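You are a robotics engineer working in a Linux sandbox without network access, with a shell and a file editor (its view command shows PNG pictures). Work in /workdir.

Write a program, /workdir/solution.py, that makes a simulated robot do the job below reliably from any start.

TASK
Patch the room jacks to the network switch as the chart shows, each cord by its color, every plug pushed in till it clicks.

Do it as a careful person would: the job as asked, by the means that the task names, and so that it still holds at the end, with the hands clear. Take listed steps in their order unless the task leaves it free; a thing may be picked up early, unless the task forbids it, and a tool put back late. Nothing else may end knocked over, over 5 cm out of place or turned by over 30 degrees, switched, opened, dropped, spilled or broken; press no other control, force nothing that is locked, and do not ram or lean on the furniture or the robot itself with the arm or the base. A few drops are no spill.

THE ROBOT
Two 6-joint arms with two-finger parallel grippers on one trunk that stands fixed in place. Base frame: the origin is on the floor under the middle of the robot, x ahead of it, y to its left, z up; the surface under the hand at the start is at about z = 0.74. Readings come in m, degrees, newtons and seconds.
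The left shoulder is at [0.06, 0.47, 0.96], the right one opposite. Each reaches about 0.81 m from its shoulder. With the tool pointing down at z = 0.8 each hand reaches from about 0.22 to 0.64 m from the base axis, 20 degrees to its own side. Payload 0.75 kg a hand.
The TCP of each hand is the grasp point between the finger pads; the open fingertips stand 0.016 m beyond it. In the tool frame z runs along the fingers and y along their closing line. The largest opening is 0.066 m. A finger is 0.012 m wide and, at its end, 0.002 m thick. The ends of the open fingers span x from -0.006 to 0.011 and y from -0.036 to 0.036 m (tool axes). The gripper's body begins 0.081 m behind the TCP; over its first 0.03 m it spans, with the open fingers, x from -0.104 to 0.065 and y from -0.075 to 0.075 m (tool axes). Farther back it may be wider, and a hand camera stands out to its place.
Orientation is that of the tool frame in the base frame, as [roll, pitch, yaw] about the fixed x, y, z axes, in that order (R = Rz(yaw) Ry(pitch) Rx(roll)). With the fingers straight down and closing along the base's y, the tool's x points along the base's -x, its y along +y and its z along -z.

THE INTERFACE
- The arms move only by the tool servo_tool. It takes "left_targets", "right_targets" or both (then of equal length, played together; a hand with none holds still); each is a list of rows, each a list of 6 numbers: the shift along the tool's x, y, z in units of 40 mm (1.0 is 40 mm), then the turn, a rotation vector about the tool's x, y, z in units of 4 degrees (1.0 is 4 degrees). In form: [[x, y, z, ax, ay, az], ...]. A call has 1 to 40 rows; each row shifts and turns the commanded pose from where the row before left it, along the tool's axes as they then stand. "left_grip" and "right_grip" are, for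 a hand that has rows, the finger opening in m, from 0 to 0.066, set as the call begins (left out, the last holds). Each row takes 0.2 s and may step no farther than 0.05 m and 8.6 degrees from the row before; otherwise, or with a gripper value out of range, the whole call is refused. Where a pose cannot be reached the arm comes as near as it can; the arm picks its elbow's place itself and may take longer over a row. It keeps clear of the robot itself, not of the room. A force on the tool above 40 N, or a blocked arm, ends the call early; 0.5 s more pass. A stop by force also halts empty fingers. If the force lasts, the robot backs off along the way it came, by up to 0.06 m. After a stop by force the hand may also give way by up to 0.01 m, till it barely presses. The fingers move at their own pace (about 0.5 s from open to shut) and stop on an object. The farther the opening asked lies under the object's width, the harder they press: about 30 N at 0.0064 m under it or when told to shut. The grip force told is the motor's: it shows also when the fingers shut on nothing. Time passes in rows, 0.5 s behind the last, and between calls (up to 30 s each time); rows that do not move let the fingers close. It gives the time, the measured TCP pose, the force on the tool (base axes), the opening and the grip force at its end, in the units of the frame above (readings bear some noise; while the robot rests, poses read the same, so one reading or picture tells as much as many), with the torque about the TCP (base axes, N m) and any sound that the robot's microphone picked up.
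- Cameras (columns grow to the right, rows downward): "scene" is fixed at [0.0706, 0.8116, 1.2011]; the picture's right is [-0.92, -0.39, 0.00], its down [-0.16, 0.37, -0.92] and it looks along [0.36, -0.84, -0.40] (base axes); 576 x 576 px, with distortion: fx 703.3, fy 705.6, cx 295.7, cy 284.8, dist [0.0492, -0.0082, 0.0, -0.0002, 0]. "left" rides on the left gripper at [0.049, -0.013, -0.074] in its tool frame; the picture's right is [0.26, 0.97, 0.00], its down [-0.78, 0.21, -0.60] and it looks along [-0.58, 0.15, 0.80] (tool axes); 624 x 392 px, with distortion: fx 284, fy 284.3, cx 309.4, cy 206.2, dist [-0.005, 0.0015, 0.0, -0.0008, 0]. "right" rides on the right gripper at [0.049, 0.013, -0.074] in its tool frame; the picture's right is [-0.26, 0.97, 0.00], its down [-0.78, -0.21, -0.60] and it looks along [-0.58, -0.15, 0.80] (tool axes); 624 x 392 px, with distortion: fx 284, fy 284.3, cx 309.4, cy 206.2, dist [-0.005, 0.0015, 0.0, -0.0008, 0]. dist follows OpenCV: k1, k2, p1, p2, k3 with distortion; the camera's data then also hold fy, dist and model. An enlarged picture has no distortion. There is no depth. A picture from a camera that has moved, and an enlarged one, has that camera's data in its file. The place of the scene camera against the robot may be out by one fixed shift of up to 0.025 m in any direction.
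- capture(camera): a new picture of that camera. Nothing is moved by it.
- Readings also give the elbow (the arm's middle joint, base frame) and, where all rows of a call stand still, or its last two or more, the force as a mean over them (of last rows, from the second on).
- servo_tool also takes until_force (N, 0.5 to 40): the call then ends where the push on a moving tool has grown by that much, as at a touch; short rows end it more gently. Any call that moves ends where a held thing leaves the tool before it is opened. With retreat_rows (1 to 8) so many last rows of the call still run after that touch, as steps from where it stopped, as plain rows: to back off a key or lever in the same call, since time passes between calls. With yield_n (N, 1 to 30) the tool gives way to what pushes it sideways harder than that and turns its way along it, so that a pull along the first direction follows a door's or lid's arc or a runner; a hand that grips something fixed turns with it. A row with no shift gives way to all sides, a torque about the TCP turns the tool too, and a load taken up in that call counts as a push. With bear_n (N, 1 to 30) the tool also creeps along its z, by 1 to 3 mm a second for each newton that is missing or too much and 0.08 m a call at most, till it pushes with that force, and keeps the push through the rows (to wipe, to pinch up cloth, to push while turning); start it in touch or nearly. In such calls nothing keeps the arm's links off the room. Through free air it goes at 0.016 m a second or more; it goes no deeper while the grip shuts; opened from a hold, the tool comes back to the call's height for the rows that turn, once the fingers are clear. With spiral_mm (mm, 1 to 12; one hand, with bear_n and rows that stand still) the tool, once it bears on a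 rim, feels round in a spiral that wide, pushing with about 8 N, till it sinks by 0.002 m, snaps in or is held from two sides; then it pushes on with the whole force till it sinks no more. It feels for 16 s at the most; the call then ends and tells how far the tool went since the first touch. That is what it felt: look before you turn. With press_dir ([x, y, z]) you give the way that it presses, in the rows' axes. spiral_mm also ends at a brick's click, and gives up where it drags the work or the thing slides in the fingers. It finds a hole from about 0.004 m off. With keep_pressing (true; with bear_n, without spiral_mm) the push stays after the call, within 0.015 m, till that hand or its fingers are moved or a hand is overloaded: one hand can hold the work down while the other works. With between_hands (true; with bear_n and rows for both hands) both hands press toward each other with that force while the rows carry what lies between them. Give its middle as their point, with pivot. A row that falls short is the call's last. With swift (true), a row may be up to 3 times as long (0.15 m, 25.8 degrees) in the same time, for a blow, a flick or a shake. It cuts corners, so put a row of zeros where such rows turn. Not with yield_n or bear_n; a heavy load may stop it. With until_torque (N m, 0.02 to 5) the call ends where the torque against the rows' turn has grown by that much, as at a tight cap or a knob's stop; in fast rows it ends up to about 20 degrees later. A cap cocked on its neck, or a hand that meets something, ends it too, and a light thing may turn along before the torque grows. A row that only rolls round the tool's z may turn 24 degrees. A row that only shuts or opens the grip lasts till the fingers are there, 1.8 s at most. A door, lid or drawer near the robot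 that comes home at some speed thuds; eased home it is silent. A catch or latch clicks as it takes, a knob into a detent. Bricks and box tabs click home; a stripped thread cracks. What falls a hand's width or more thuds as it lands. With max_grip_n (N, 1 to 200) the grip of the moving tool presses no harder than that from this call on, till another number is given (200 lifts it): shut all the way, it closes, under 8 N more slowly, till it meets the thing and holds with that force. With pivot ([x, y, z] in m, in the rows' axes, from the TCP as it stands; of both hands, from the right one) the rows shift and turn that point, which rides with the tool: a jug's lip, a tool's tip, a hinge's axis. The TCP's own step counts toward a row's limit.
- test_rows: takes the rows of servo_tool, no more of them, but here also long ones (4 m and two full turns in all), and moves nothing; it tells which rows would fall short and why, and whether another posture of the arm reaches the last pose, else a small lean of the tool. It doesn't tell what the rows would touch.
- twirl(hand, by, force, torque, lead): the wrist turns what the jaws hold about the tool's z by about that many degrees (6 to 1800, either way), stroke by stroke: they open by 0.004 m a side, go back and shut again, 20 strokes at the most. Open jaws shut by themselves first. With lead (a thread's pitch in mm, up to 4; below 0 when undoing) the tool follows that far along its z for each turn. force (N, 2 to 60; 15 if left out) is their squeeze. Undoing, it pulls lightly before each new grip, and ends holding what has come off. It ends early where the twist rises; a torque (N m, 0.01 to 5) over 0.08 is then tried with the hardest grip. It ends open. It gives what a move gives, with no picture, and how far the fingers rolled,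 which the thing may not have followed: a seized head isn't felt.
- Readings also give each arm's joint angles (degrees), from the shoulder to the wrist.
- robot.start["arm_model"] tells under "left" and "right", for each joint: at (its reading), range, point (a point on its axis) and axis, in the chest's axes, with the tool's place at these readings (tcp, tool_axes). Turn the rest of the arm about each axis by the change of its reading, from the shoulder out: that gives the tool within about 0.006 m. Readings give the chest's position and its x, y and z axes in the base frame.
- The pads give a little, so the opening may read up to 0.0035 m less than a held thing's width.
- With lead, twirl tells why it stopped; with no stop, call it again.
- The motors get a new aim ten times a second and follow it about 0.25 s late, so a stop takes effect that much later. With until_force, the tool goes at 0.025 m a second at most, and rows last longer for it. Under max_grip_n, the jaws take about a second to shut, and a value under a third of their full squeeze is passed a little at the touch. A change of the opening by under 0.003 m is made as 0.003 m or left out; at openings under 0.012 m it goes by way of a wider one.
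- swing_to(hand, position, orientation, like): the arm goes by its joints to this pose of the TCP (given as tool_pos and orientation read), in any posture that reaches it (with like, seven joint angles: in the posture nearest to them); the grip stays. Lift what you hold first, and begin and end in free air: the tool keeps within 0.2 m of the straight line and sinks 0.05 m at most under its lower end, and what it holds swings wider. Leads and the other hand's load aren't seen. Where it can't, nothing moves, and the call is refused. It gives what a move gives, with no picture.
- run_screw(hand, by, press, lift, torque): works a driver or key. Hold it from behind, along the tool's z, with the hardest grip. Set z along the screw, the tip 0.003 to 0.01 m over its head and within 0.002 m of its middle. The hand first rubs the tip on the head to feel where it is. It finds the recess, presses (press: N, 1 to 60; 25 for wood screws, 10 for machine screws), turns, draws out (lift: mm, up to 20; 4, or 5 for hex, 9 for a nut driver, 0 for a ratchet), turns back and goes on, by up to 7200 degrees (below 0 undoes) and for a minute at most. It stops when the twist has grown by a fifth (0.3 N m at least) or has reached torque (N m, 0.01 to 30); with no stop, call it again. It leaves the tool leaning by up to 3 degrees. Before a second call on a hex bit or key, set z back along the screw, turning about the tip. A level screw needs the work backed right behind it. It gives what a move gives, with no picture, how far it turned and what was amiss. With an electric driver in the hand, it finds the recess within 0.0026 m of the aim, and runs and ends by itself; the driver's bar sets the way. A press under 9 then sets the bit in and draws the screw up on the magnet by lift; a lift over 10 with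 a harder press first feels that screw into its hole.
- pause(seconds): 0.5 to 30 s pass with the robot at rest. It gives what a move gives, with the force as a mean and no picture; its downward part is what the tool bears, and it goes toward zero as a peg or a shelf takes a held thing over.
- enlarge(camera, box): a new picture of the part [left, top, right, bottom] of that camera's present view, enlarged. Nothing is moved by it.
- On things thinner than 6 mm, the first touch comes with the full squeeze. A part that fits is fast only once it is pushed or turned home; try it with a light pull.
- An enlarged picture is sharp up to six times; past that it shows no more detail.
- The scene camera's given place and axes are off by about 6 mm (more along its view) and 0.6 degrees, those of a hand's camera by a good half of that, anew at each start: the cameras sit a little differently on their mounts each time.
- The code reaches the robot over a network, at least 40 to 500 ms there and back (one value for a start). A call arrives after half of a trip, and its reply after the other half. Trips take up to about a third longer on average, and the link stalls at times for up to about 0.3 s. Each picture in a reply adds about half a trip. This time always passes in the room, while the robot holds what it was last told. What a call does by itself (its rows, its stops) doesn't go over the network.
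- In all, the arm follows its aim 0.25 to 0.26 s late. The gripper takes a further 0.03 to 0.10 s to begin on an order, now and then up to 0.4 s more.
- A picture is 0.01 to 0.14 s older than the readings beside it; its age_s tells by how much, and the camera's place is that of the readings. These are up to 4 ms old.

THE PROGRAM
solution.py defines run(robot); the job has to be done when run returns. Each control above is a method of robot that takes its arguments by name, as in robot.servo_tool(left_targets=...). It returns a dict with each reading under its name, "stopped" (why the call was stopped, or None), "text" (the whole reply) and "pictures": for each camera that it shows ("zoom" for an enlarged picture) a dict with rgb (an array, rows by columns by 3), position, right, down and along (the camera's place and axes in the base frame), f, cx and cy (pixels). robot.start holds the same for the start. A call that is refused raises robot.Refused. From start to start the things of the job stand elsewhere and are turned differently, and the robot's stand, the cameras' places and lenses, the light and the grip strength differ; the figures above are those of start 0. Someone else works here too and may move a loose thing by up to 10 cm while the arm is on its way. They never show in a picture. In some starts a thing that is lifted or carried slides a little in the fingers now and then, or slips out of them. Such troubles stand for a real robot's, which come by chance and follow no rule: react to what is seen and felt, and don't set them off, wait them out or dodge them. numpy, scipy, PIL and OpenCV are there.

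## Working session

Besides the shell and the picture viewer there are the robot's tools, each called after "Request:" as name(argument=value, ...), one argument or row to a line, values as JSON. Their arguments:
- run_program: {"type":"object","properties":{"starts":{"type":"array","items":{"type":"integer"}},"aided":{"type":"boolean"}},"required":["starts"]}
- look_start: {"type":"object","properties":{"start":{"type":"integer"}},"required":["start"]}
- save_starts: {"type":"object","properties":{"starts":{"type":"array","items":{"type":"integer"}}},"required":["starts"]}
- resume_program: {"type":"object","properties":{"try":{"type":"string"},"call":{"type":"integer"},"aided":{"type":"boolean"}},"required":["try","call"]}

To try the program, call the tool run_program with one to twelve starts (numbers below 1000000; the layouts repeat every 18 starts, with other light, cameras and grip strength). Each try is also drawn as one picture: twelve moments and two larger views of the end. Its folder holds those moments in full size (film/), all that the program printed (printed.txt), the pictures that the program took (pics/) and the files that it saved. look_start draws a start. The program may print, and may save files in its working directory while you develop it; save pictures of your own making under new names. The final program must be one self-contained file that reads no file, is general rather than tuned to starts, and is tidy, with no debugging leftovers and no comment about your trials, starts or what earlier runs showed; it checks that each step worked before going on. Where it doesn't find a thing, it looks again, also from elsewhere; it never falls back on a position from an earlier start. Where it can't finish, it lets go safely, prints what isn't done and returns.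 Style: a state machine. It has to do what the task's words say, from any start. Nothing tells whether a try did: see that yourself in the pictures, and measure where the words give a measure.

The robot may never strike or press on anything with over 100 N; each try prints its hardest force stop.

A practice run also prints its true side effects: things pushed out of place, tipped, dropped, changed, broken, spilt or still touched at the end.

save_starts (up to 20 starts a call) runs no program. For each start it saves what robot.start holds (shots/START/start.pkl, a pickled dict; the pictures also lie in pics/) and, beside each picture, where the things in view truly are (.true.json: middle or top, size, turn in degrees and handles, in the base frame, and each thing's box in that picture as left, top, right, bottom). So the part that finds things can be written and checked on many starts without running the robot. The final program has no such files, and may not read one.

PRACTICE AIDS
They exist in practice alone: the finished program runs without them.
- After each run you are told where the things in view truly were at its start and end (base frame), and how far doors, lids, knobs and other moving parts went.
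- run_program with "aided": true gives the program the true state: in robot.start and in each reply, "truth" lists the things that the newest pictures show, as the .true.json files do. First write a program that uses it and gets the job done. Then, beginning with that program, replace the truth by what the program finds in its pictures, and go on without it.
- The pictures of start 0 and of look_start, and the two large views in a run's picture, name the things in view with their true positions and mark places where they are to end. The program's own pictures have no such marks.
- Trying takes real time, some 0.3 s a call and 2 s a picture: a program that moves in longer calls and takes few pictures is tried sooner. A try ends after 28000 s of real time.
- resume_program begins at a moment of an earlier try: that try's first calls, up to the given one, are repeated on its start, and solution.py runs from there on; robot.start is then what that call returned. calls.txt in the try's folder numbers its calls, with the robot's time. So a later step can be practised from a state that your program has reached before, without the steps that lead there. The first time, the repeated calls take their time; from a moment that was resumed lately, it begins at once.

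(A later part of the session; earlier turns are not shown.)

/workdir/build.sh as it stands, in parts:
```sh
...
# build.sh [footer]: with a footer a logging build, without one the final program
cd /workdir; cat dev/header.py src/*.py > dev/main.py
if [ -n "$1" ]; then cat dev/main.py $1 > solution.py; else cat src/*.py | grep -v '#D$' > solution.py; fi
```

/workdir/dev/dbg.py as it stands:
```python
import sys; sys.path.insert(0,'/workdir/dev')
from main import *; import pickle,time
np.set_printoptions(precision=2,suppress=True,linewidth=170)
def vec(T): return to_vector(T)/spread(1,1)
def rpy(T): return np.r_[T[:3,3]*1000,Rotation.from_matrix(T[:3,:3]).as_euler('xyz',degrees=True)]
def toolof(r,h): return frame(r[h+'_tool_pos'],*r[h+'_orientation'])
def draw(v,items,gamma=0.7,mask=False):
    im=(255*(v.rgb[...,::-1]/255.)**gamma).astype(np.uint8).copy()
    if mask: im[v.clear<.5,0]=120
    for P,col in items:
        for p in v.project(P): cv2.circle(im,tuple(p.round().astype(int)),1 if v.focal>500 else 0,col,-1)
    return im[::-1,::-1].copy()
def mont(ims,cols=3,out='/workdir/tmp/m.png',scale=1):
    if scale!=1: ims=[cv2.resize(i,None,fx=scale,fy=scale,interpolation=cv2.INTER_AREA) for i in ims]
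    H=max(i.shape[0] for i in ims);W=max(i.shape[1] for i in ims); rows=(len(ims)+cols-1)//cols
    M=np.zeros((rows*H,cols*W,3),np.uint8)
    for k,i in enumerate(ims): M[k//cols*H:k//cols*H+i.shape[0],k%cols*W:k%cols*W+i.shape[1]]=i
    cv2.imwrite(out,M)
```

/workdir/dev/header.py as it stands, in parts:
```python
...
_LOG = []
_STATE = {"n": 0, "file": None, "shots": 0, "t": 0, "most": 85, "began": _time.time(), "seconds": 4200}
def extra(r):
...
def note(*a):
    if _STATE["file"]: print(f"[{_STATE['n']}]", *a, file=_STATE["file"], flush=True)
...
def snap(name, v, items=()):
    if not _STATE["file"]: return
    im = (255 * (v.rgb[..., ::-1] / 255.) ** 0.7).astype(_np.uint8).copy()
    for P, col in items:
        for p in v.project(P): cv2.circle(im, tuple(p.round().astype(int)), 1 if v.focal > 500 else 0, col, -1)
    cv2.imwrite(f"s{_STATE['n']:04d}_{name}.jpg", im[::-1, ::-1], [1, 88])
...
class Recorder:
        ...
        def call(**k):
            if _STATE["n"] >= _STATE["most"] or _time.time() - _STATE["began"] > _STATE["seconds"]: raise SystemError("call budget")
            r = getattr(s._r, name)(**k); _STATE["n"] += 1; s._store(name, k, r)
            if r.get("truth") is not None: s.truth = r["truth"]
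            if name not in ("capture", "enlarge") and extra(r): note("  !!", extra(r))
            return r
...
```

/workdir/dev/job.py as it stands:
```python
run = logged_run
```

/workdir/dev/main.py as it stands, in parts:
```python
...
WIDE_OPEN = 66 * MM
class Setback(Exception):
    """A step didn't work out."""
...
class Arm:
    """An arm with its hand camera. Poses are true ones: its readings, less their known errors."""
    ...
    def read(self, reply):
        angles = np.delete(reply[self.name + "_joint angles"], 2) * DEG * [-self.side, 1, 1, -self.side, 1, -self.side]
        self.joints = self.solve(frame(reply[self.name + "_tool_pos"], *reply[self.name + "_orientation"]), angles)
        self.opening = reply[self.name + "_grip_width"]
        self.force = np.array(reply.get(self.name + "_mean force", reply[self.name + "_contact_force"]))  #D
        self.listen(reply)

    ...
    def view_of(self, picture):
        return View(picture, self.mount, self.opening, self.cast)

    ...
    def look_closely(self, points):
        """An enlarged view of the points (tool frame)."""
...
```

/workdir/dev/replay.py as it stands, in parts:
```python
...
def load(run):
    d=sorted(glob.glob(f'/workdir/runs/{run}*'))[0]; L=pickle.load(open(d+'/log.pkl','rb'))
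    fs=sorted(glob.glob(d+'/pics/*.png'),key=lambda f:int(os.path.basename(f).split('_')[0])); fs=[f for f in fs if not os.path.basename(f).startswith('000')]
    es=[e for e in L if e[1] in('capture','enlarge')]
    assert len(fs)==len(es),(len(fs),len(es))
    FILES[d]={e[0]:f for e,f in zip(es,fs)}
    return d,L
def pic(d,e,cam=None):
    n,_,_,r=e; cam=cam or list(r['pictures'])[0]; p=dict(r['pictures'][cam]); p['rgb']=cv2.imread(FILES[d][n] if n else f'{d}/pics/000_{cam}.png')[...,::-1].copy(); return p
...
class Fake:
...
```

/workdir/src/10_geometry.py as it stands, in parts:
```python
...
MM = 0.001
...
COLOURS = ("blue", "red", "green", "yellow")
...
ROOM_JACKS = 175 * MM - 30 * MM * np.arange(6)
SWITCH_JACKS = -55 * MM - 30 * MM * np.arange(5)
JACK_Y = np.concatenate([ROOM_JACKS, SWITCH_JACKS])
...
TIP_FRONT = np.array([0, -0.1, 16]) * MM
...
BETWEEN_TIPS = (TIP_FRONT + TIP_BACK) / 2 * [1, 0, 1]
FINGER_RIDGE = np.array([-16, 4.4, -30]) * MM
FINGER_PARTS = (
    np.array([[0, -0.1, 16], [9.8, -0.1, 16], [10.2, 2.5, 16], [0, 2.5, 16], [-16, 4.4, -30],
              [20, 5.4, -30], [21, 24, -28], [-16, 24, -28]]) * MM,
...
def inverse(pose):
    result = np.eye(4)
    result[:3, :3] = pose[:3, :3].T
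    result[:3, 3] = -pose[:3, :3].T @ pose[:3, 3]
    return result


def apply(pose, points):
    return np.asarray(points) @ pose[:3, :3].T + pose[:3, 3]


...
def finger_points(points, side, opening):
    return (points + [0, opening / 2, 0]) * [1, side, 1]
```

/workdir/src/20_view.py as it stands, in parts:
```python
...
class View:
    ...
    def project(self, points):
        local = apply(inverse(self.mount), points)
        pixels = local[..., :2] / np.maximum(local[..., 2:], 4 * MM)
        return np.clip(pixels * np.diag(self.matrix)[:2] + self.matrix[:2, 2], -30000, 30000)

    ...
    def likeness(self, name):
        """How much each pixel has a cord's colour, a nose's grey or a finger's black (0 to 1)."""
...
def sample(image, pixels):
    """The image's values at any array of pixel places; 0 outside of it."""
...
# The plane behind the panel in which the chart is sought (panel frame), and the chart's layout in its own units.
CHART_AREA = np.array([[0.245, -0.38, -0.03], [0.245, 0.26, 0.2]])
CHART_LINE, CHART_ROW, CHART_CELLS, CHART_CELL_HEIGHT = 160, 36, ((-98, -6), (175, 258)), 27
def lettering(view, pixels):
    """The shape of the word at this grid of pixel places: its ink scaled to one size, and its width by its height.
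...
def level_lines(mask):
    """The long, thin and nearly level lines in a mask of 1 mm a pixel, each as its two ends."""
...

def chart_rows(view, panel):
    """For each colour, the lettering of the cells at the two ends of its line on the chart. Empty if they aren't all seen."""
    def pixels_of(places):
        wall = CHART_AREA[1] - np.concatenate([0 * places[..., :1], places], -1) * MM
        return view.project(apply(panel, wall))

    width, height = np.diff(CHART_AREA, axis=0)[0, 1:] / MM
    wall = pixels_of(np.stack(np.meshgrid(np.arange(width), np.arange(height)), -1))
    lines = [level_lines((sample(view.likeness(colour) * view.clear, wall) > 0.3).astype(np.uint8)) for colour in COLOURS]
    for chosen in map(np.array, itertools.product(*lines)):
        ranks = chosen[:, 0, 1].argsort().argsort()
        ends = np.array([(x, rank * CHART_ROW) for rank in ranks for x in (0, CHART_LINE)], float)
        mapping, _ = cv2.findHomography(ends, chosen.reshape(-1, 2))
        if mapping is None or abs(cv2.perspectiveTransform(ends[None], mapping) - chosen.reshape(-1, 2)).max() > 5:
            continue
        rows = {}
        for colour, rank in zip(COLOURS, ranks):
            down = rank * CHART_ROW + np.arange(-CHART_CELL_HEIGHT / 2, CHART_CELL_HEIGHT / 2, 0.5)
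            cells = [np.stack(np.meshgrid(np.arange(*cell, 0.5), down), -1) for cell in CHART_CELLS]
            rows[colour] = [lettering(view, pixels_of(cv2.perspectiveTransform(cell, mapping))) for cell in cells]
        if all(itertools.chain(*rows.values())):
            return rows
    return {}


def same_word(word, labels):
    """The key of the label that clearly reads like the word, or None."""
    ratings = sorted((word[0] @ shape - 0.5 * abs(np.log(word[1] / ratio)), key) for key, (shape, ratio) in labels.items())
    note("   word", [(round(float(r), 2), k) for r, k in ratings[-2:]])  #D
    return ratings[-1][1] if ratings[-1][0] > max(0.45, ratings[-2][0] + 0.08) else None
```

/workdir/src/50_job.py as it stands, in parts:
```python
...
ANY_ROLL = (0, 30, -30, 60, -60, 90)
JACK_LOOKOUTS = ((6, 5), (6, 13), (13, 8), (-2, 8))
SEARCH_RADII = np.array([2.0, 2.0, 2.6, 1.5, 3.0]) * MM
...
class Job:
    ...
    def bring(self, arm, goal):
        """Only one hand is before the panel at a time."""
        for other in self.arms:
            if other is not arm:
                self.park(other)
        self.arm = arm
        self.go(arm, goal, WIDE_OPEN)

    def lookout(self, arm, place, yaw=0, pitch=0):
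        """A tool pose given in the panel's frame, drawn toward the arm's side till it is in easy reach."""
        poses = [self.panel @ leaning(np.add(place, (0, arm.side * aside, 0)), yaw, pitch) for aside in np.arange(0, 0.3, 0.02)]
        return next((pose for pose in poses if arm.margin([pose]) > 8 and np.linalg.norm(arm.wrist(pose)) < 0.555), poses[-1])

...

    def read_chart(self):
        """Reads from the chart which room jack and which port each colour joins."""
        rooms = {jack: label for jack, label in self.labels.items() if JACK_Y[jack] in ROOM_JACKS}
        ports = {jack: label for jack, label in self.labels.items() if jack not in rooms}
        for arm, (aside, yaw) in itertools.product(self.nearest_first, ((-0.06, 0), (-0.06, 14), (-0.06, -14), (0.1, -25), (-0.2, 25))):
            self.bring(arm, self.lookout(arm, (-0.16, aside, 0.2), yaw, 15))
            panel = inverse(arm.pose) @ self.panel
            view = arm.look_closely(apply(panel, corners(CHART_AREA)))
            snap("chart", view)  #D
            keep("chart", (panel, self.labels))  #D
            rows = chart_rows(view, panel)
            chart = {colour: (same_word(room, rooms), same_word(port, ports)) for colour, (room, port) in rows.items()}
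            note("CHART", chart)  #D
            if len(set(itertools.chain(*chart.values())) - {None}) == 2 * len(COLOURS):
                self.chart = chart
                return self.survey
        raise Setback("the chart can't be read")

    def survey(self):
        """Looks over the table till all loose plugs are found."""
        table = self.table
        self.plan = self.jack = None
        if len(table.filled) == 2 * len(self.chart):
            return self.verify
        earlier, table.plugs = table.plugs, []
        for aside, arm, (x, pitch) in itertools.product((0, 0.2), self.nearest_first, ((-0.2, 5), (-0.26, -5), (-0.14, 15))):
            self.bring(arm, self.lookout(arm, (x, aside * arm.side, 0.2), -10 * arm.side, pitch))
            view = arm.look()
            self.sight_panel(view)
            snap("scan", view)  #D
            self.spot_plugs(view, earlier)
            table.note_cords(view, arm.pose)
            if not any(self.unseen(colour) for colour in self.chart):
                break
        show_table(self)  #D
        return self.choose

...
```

```bash
cd /workdir && cat tmp/x2.py tmp/j.py tmp/s.sh dev/replay.py; for d in runs/026_start*; do echo $d; grep -E "word|CHART" $d/log.txt | cut -c1-120 | tr '\n' ';' | sed 's/   word//g; s/np.int64//g' | cut -c1-700; echo; done
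```

```text
import sys; sys.path.insert(0,'/workdir/dev')
from replay import *
ims=[]
for arg in sys.argv[1:]:
    run,n=arg.split(':'); d,L=load(run); F=Fake(d,L); A={n:Arm(F,n) for n in('left','right')}
    e=call(L,int(n)); h=e[2]['camera']; a=A[h]; a.read([x for x in L if x[0]<e[0] and x[1]=='servo_tool'][-1][3])
    K=[x for x in L if x[1]=='keep' and x[2]=='chart' and x[0]==int(n)]
    if K: panel=K[0][3][0]
    else: T=[x for x in L if x[1]=='keep' and x[2]=='table'][0][3]; a.errors=T[4][h=='right']; panel=inverse(a.pose)@T[0]
    v=a.view_of(pic(d,e))
    width, height = np.diff(CHART_AREA, axis=0)[0, 1:] / MM
    pl=np.stack(np.meshgrid(np.arange(width), np.arange(height)), -1)
    px=v.project(apply(panel,CHART_AREA[1]-np.concatenate([0*pl[...,:1],pl],-1)*MM))
    ims.append(sample(v.rgb,px)[...,::-1].copy())
    m=np.zeros_like(ims[-1])
    for c,bgr in zip(COLOURS,((255,0,0),(0,0,255),(0,255,0),(0,255,255))):
        k=sample(v.likeness(c)*v.clear,px); m=np.maximum(m,((k>.4)[...,None]*np.array(bgr)).astype(np.uint8)); print(c,[l.round().tolist() for l in level_lines((k>.4).astype(np.uint8))])
    ims.append(m)
mont(ims,2,scale=1.3)
import sys,cv2,glob,numpy as np
# j.py run cols scale call-number-or-pattern ... : montage of a run's debug pictures
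d=sorted(glob.glob(f'/workdir/runs/{sys.argv[1]}*'))[0]; cols=int(sys.argv[2]); sc=float(sys.argv[3]); ims=[]
for a in sys.argv[4:]:
    if a[0]=='p' and a[1:].isdigit(): sys.path.insert(0,'/workdir/dev'); import replay; replay.FILES or replay.load(sys.argv[1]); fs=[replay.FILES[d][int(a[1:])]]
    elif a.isdigit(): fs=sorted(glob.glob(f'{d}/s{int(a):04d}_*.jpg'))
    else: fs=sorted(glob.glob(f'{d}/{a}'))
    for f in fs:
        im=cv2.imread(f)
        if '/pics/' in f:
            im=(255*(im/255.)**.7).astype(np.uint8)
            if im.shape[0]!=im.shape[1]: im=im[::-1,::-1].copy()
        if sc!=1: im=cv2.resize(im,None,fx=sc,fy=sc,interpolation=cv2.INTER_AREA if sc<1 else cv2.INTER_CUBIC)
        cv2.putText(im,f.split('/')[-1][:-4],(3,14),0,0.5,(0,255,255),1); ims.append(im)
H=max(i.shape[0] for i in ims);W=max(i.shape[1] for i in ims); rows=(len(ims)+cols-1)//cols
M=np.zeros((rows*H,cols*W,3),np.uint8)
for k,i in enumerate(ims): M[k//cols*H:k//cols*H+i.shape[0],k%cols*W:k%cols*W+i.shape[1]]=i
cv2.imwrite('/workdir/tmp/m.png',M)
#!/bin/sh
# s.sh run: one line per plan with what followed
for d in /workdir/runs/$1*; do echo "== $d"; python3 - $d <<'PY'
import sys,re
line=''
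for l in open(sys.argv[1]+'/log.txt'):
    l=re.sub(r'\s+',' ',l.strip()); n=l.split(']')[0][1:]
    if ' PLAN ' in l:
        print(line); m=re.match(r'\[(\d+)\] PLAN (\w)\w+ (\w+) \[(.*?)\] jack (\d+) grasp \[(.*?)\] (\d+) rest (None|\[.*?\])',l)
        f=lambda s,ix:','.join('%.0f'%float(s.strip('[]').split()[i]) for i in ix)
        line=f"{m[1]} {m[2].upper()} {m[3]}({f(m[4],(0,1,5))})>{m[5]} g({f(m[6],(0,1,2))})"+('' if m[8]=='None' else f" rest({f(m[8],(0,1,5))})")
    elif 'SETBACK' in l: line+=f" !{n}:"+l.split('SETBACK')[1][:60]
    elif 'STATE aim' in l: line+=' aim'
    elif 'STATE release' in l: line+=' OK'+last
    elif 'STATE verify' in l or 'STATE withdraw' in l: line+=' '+l.split()[-1]+n
    elif 'NOTE' in l: line+=' '+l
    elif ' tip ' in l and ' N ' in l: last='@'+l.split()[2]
    elif '!!' in l and 'snap' not in l: line+=f" {n}:"+l.split('!!')[1][:40]
print(line)
PY
done
import sys; sys.path.insert(0,'/workdir/dev')
from dbg import *
import main, glob, json, os
FILES={}
def load(run):
    d=sorted(glob.glob(f'/workdir/runs/{run}*'))[0]; L=pickle.load(open(d+'/log.pkl','rb'))
    fs=sorted(glob.glob(d+'/pics/*.png'),key=lambda f:int(os.path.basename(f).split('_')[0])); fs=[f for f in fs if not os.path.basename(f).startswith('000')]
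    es=[e for e in L if e[1] in('capture','enlarge')]
    assert len(fs)==len(es),(len(fs),len(es))
    FILES[d]={e[0]:f for e,f in zip(es,fs)}
    return d,L
def pic(d,e,cam=None):
    n,_,_,r=e; cam=cam or list(r['pictures'])[0]; p=dict(r['pictures'][cam]); p['rgb']=cv2.imread(FILES[d][n] if n else f'{d}/pics/000_{cam}.png')[...,::-1].copy(); return p
def call(L,n): return next(e for e in L if e[0]==n and e[1]!='keep')
class Fake:
    def __init__(s,d,L):
        s.start=dict(L[0][3]); s.start['pictures']={c:pic(d,L[0],c) for c in ('left','right')}
runs/026_start21
[36] CHART {};[38]  [(0.6, 1), (0.91, 0)];[38]  [(0.33, 7), (0.95, 6)];[38]  [(0.6, 0), (0.91, 1)];[38]  [(0.54, 7), (0.94, 8)];[38]  [(0.05, 2), (0.94, 3)];[38]  [(0.55, 8), (0.93, 7)];[38]  [(0.24, 1), (0.95, 5)];[38]  [(-0.32, 6), (0.95, 10)];[38] CHART {'blue': (0, 6), 'red': (1, 8), 'green': (3, 7), 'yellow': (5, 10)};

runs/026_start22
[29] CHART {};[31]  [(0.6, 1), (0.92, 0)];[31]  [(0.35, 7), (0.92, 6)];[31]  [(0.62, 0), (0.93, 1)];[31]  [(0.49, 7), (0.9, 8)];[31]  [(0.06, 2), (0.94, 3)];[31]  [(0.55, 8), (0.92, 7)];[31]  [(0.23, 1), (0.92, 5)];[31]  [(-0.32, 6), (0.92, 10)];[31] CHART {'blue': (0, 6), 'red': (1, 8), 'green': (3, 7), 'yellow': (5, 10)};

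runs/026_start23
[29] CHART {};[31]  [(0.61, 1), (0.92, 0)];[31]  [(0.29, 7), (0.9, 6)];[31]  [(0.58, 0), (0.91, 1)];[31]  [(0.51, 7), (0.88, 8)];[31]  [(0.07, 2), (0.91, 3)];[31]  [(0.54, 8), (0.88, 7)];[31]  [(0.19, 1), (0.89, 5)];[31]  [(-0.34, 9), (0.87, 10)];[31] CHART {'blue': (0, 6), 'red': (1, 8), 'green': (3, 7), 'yellow': (5, 10)};

runs/026_start25
[36]  [(0.62, 1), (0.93, 0)];[36]  [(0.3, 7), (0.86, 6)];[36]  [(0.6, 0), (0.92, 1)];[36]  [(0.48, 7), (0.86, 8)];[36]  [(0.1, 2), (0.89, 3)];[36]  [(0.5, 8), (0.84, 7)];[36]  [(0.22, 4), (0.91, 5)];[36]  [(-0.39, 9), (0.86, 10)];[36] CHART {'blue': (0, 6), 'red': (1, 8), 'green': (3, 7), 'yellow': (5, 10)};

runs/026_start26
[29] CHART {};[31] CHART {};[33] CHART {};[35] CHART {};[37]  [(0.58, 1), (0.91, 0)];[37]  [(0.36, 7), (0.9, 6)];[37]  [(0.56, 0), (0.92, 1)];[37]  [(0.58, 7), (0.95, 8)];[37]  [(0.03, 2), (0.92, 3)];[37]  [(0.54, 8), (0.93, 7)];[37]  [(0.21, 1), (0.9, 5)];[37]  [(-0.3, 6), (0.94, 10)];[37] CHART {'blue': (0, 6), 'red': (1, 8), 'green': (3, 7), 'yellow': (5, 10)};

runs/026_start27
[36] CHART {};[38] CHART {};[40]  [(0.6, 1), (0.89, 0)];[40]  [(0.36, 7), (0.92, 6)];[40]  [(0.56, 0), (0.94, 1)];[40]  [(0.51, 7), (0.92, 8)];[40]  [(0.07, 2), (0.93, 3)];[40]  [(0.55, 8), (0.94, 7)];[40]  [(0.2, 1), (0.93, 5)];[40]  [(-0.33, 6), (0.92, 10)];[40] CHART {'blue': (0, 6), 'red': (1, 8), 'green': (3, 7), 'yellow': (5, 10)};

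runs/026_start28
[36] CHART {};[38] CHART {};[40] CHART {};[42] CHART {};[44] CHART {};[47] CHART {};[49] CHART {};[51] CHART {};[53] CHART {};[55] CHART {};[67] CHART {};[69] CHART {};[71] CHART {};[73] CHART {};[75] CHART {};[78] CHART {};[80] CHART {};[82] CHART {};[84] CHART {};    view = arm.look_closely(apply(panel, corners(CHART_AREA)));

runs/026_start29
[39]  [(0.56, 1), (0.92, 0)];[39]  [(0.31, 7), (0.96, 6)];[39]  [(0.57, 0), (0.94, 1)];[39]  [(0.54, 7), (0.93, 8)];[39]  [(0.03, 2), (0.92, 3)];[39]  [(0.53, 8), (0.96, 7)];[39]  [(0.18, 1), (0.91, 5)];[39]  [(-0.29, 6), (0.92, 10)];[39] CHART {'blue': (0, 6), 'red': (1, 8), 'green': (3, 7), 'yellow': (5, 10)};

runs/026_start30
[36] CHART {};[38] CHART {};[40] CHART {};[42]  [(0.61, 1), (0.91, 0)];[42]  [(0.33, 7), (0.9, 6)];[42]  [(0.6, 0), (0.91, 1)];[42]  [(0.54, 7), (0.92, 8)];[42]  [(0.08, 2), (0.91, 3)];[42]  [(0.52, 8), (0.93, 7)];[42]  [(0.24, 1), (0.95, 5)];[42]  [(-0.36, 6), (0.91, 10)];[42] CHART {'blue': (0, 6), 'red': (1, 8), 'green': (3, 7), 'yellow': (5, 10)};

runs/026_start31
[29] CHART {};[31]  [(0.63, 1), (0.92, 0)];[31]  [(0.33, 7), (0.92, 6)];[31]  [(0.61, 0), (0.94, 1)];[31]  [(0.57, 7), (0.93, 8)];[31]  [(0.11, 2), (0.89, 3)];[31]  [(0.53, 8), (0.92, 7)];[31]  [(0.18, 2), (0.88, 5)];[31]  [(-0.33, 6), (0.91, 10)];[31] CHART {'blue': (0, 6), 'red': (1, 8), 'green': (3, 7), 'yellow': (5, 10)};

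runs/026_start32
[29] CHART {};[31] CHART {};[33] CHART {};[35] CHART {};[37] CHART {};[40]  [(0.56, 1), (0.89, 0)];[40]  [(0.32, 7), (0.91, 6)];[40]  [(0.53, 0), (0.88, 1)];[40]  [(0.48, 7), (0.89, 8)];[40]  [(0.08, 2), (0.92, 3)];[40]  [(0.52, 8), (0.92, 7)];[40]  [(0.2, 1), (0.88, 5)];[40]  [(-0.38, 6), (0.92, 10)];[40] CHART {'blue': (0, 6), 'red': (1, 8), 'green': (3, 7), 'yellow': (5, 10)};

runs/026_start33
[29] CHART {};[31] CHART {};[33] CHART {};[35] CHART {};[37] CHART {};[40] CHART {};[42] CHART {};[44] CHART {};[46] CHART {};[48] CHART {};[53] CHART {};[55] CHART {};[57] CHART {};[59] CHART {};[61] CHART {};[64] CHART {};[66] CHART {};[68] CHART {};[70] CHART {};[72] CHART {};[77] CHART {};[79] CHART {};[81] CHART {};[83] CHART {};[85] CHART {};
```

```bash
cd /workdir && python3 tmp/j.py 026_start28 3 0.7 36 38 40 42 44 47 && cp tmp/m.png tmp/m1.png && python3 tmp/j.py 026_start33 3 0.7 29 31 33 35 37 40
```

```text
(no output)
```

View /workdir/tmp/m1.png

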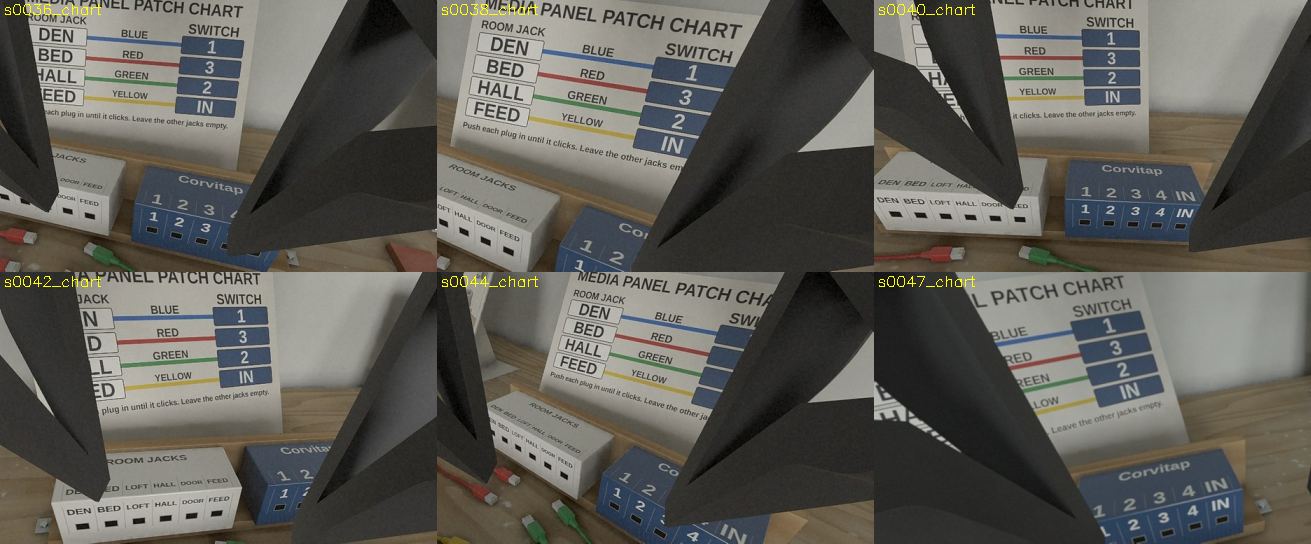

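```bash
cd /workdir && python3 - <<'EOF'
import re
p='src/20_view.py'; s=open(p).read()
s=s.replace("CHART_AREA = np.array([[0.245, -0.38, -0.03], [0.245, 0.26, 0.2]])","CHART_AREA = np.array([[0.245, -0.42, -0.03], [0.245, 0.42, 0.2]])")
old=s[s.index("def chart_rows("):s.index("def same_word(")]
new='''def chart_cells(view, panel):
    """The lettering of the chart's cells that are in sight, by the colour of their line and its end (0 is the left one)."""
    def pixels_of(places):
        wall = CHART_AREA[1] - np.concatenate([0 * places[..., :1], places], -1) * MM
        return view.project(apply(panel, wall))

    def whole(line):
        return sample(view.clear, pixels_of(line + [[-10, 0], [10, 0]])).min() > 0.99

    width, height = np.diff(CHART_AREA, axis=0)[0, 1:] / MM
    wall = pixels_of(np.stack(np.meshgrid(np.arange(width), np.arange(height)), -1))
    masks = [(sample(view.likeness(colour) * view.clear, wall) > 0.3).astype(np.uint8) for colour in COLOURS]
    for lines in map(np.array, itertools.product(*[filter(whole, level_lines(mask)) for mask in masks])):
        ranks = lines[:, 0, 1].argsort().argsort()
        ends = np.array([(x, rank * CHART_ROW) for rank in ranks for x in (0, CHART_LINE)], float)
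        mapping, _ = cv2.findHomography(ends, lines.reshape(-1, 2))
        if mapping is None or abs(cv2.perspectiveTransform(ends[None], mapping) - lines.reshape(-1, 2)).max() > 5:
            continue
        cells = {}
        for (colour, rank), (end, span) in itertools.product(zip(COLOURS, ranks), enumerate(CHART_CELLS)):
            down = rank * CHART_ROW + np.arange(-CHART_CELL_HEIGHT / 2, CHART_CELL_HEIGHT / 2, 0.5)
            cell = np.stack(np.meshgrid(np.arange(*span, 0.5), down), -1)
            cells[colour, end] = lettering(view, pixels_of(cv2.perspectiveTransform(cell, mapping)))
        return {key: word for key, word in cells.items() if word}
    return {}


'''
s=s.replace(old,new)
s=s.replace("max(0.45, ratings[-2][0] + 0.08)","max(0.65, ratings[-2][0] + 0.12)")
open(p,'w').write(s)

p='src/50_job.py'; s=open(p).read()
old=s[s.index("    def read_chart("):s.index("    def survey(")]
new='''    def read_chart(self):
        """Reads from the chart which room jack and which port each colour joins.
        The fingers hide a part of it, so its cells are gathered over several looks."""
        rows = [{jack: label for jack, label in self.labels.items() if JACK_Y[jack] in row} for row in (ROOM_JACKS, SWITCH_JACKS)]
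        between_fingers = np.vstack([finger_points(np.array([TIP_FRONT, FINGER_ROOT]), side, WIDE_OPEN) for side in (1, -1)])
        jacks = {}
        for arm, (aside, yaw) in itertools.product(self.nearest_first, CHART_LOOKOUTS):
            self.bring(arm, self.lookout(arm, (-0.16, aside * arm.side, 0.2), yaw * arm.side, 15))
            view = arm.look_closely(between_fingers)
            snap("chart", view)  #D
            for (colour, end), word in chart_cells(view, inverse(arm.pose) @ self.panel).items():
                jack = same_word(word, rows[end])
                if jack is not None:
                    jacks[colour, end] = jack
            note("CHART", jacks)  #D
            if len(set(jacks.values())) == 2 * len(COLOURS):
                self.chart = {colour: (jacks[colour, 0], jacks[colour, 1]) for colour in COLOURS}
                return self.survey
        raise Setback("the chart can't be read")

'''
s=s.replace(old,new)
s=s.replace("JACK_LOOKOUTS = (","CHART_LOOKOUTS = ((0, -6), (0, 4), (0, -16), (0, 14), (0, -26), (0.12, -15), (0.12, -30))\nJACK_LOOKOUTS = (")
open(p,'w').write(s)
p='src/10_geometry.py'; s=open(p).read()
s=s.replace("FINGER_RIDGE = np.array([-16, 4.4, -30]) * MM\n","FINGER_RIDGE = np.array([-16, 4.4, -30]) * MM\nFINGER_ROOT = np.array([-20, 6, -48]) * MM\n")
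open(p,'w').write(s)
p='dev/header.py'; s=open(p).read()
s=s.replace('"most": 85','"most": 1100')
open(p,'w').write(s)
EOF
./build.sh dev/job.py
cat > tmp/x3.py <<'EOF'
import sys; sys.path.insert(0,'/workdir/dev')
from replay import *
for run in sys.argv[1:]:
    d,L=load(run); F=Fake(d,L); A={n:Arm(F,n) for n in('left','right')}
    out=[]
    for K in [x for x in L if x[1]=='keep' and x[2]=='chart'][:10]:
        e=call(L,K[0]); h=e[2]['camera']; a=A[h]; a.read([x for x in L if x[0]<e[0] and x[1]=='servo_tool'][-1][3])
        panel,labels=K[3]; v=a.view_of(pic(d,e))
        rows=[{j:l for j,l in labels.items() if JACK_Y[j] in row} for row in (ROOM_JACKS,SWITCH_JACKS)]
        out.append(''.join(f"{c[0]}{same_word(w,rows[end])}" for (c,end),w in chart_cells(v,panel).items()))
    print(run,out)
EOF
python3 tmp/x3.py 026_start2{1,2,3,5,6,7,8,9} 026_start3{0,1,2,3}; grep -n "def load\|def mont" -A3 dev/dbg.py | head -20
```

```text
026_start21 ['b6r8g7y10', 'b0b6r1r8g3g7y5y10']
026_start22 ['b6r8g7y10', 'b0b6r1r8g3g7y5y10']
026_start23 ['b6r8g7y10', 'b0b6r1r8g3g7y5y10']
026_start25 ['b0b6r1r8g3g7y5y10']
026_start26 ['b6r8g7y10', 'b0r1g3y5', '', '', 'b0b6r1r8g3g7y5y10']
026_start27 ['', '', 'b0b6r1r8g3g7y5y10']
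026_start28 ['b6r8g7y10', 'b0r1g3y5', '', 'b6r8g7y10', 'b0r1g3y5', '', 'b6r8g7y10', '', '', 'b0b6r1r8g3g7y10']
026_start29 ['b0b6r1r8g3g7y5y10']
026_start30 ['b0r1g3y5', '', 'b6r8g7y10', 'b0b6r1r8g3g7y5y10']
026_start31 ['b6r8g7y10', 'b0b6r1r8g3g7y5y10']
026_start32 ['', 'b0b6r8g7y10', '', '', 'b0b6r8g7y10', 'b0b6r1r8g3g7y5y10']
026_start33 ['', '', '', '', '', 'b0b6r1r8g3g7y10', 'b0r1g3y5', '', 'b6r8g7y10', '']
13:def mont(ims,cols=3,out='/workdir/tmp/m.png',scale=1):
14-    if scale!=1: ims=[cv2.resize(i,None,fx=scale,fy=scale,interpolation=cv2.INTER_AREA) for i in ims]
15-    H=max(i.shape[0] for i in ims);W=max(i.shape[1] for i in ims); rows=(len(ims)+cols-1)//cols
16-    M=np.zeros((rows*H,cols*W,3),np.uint8)
```

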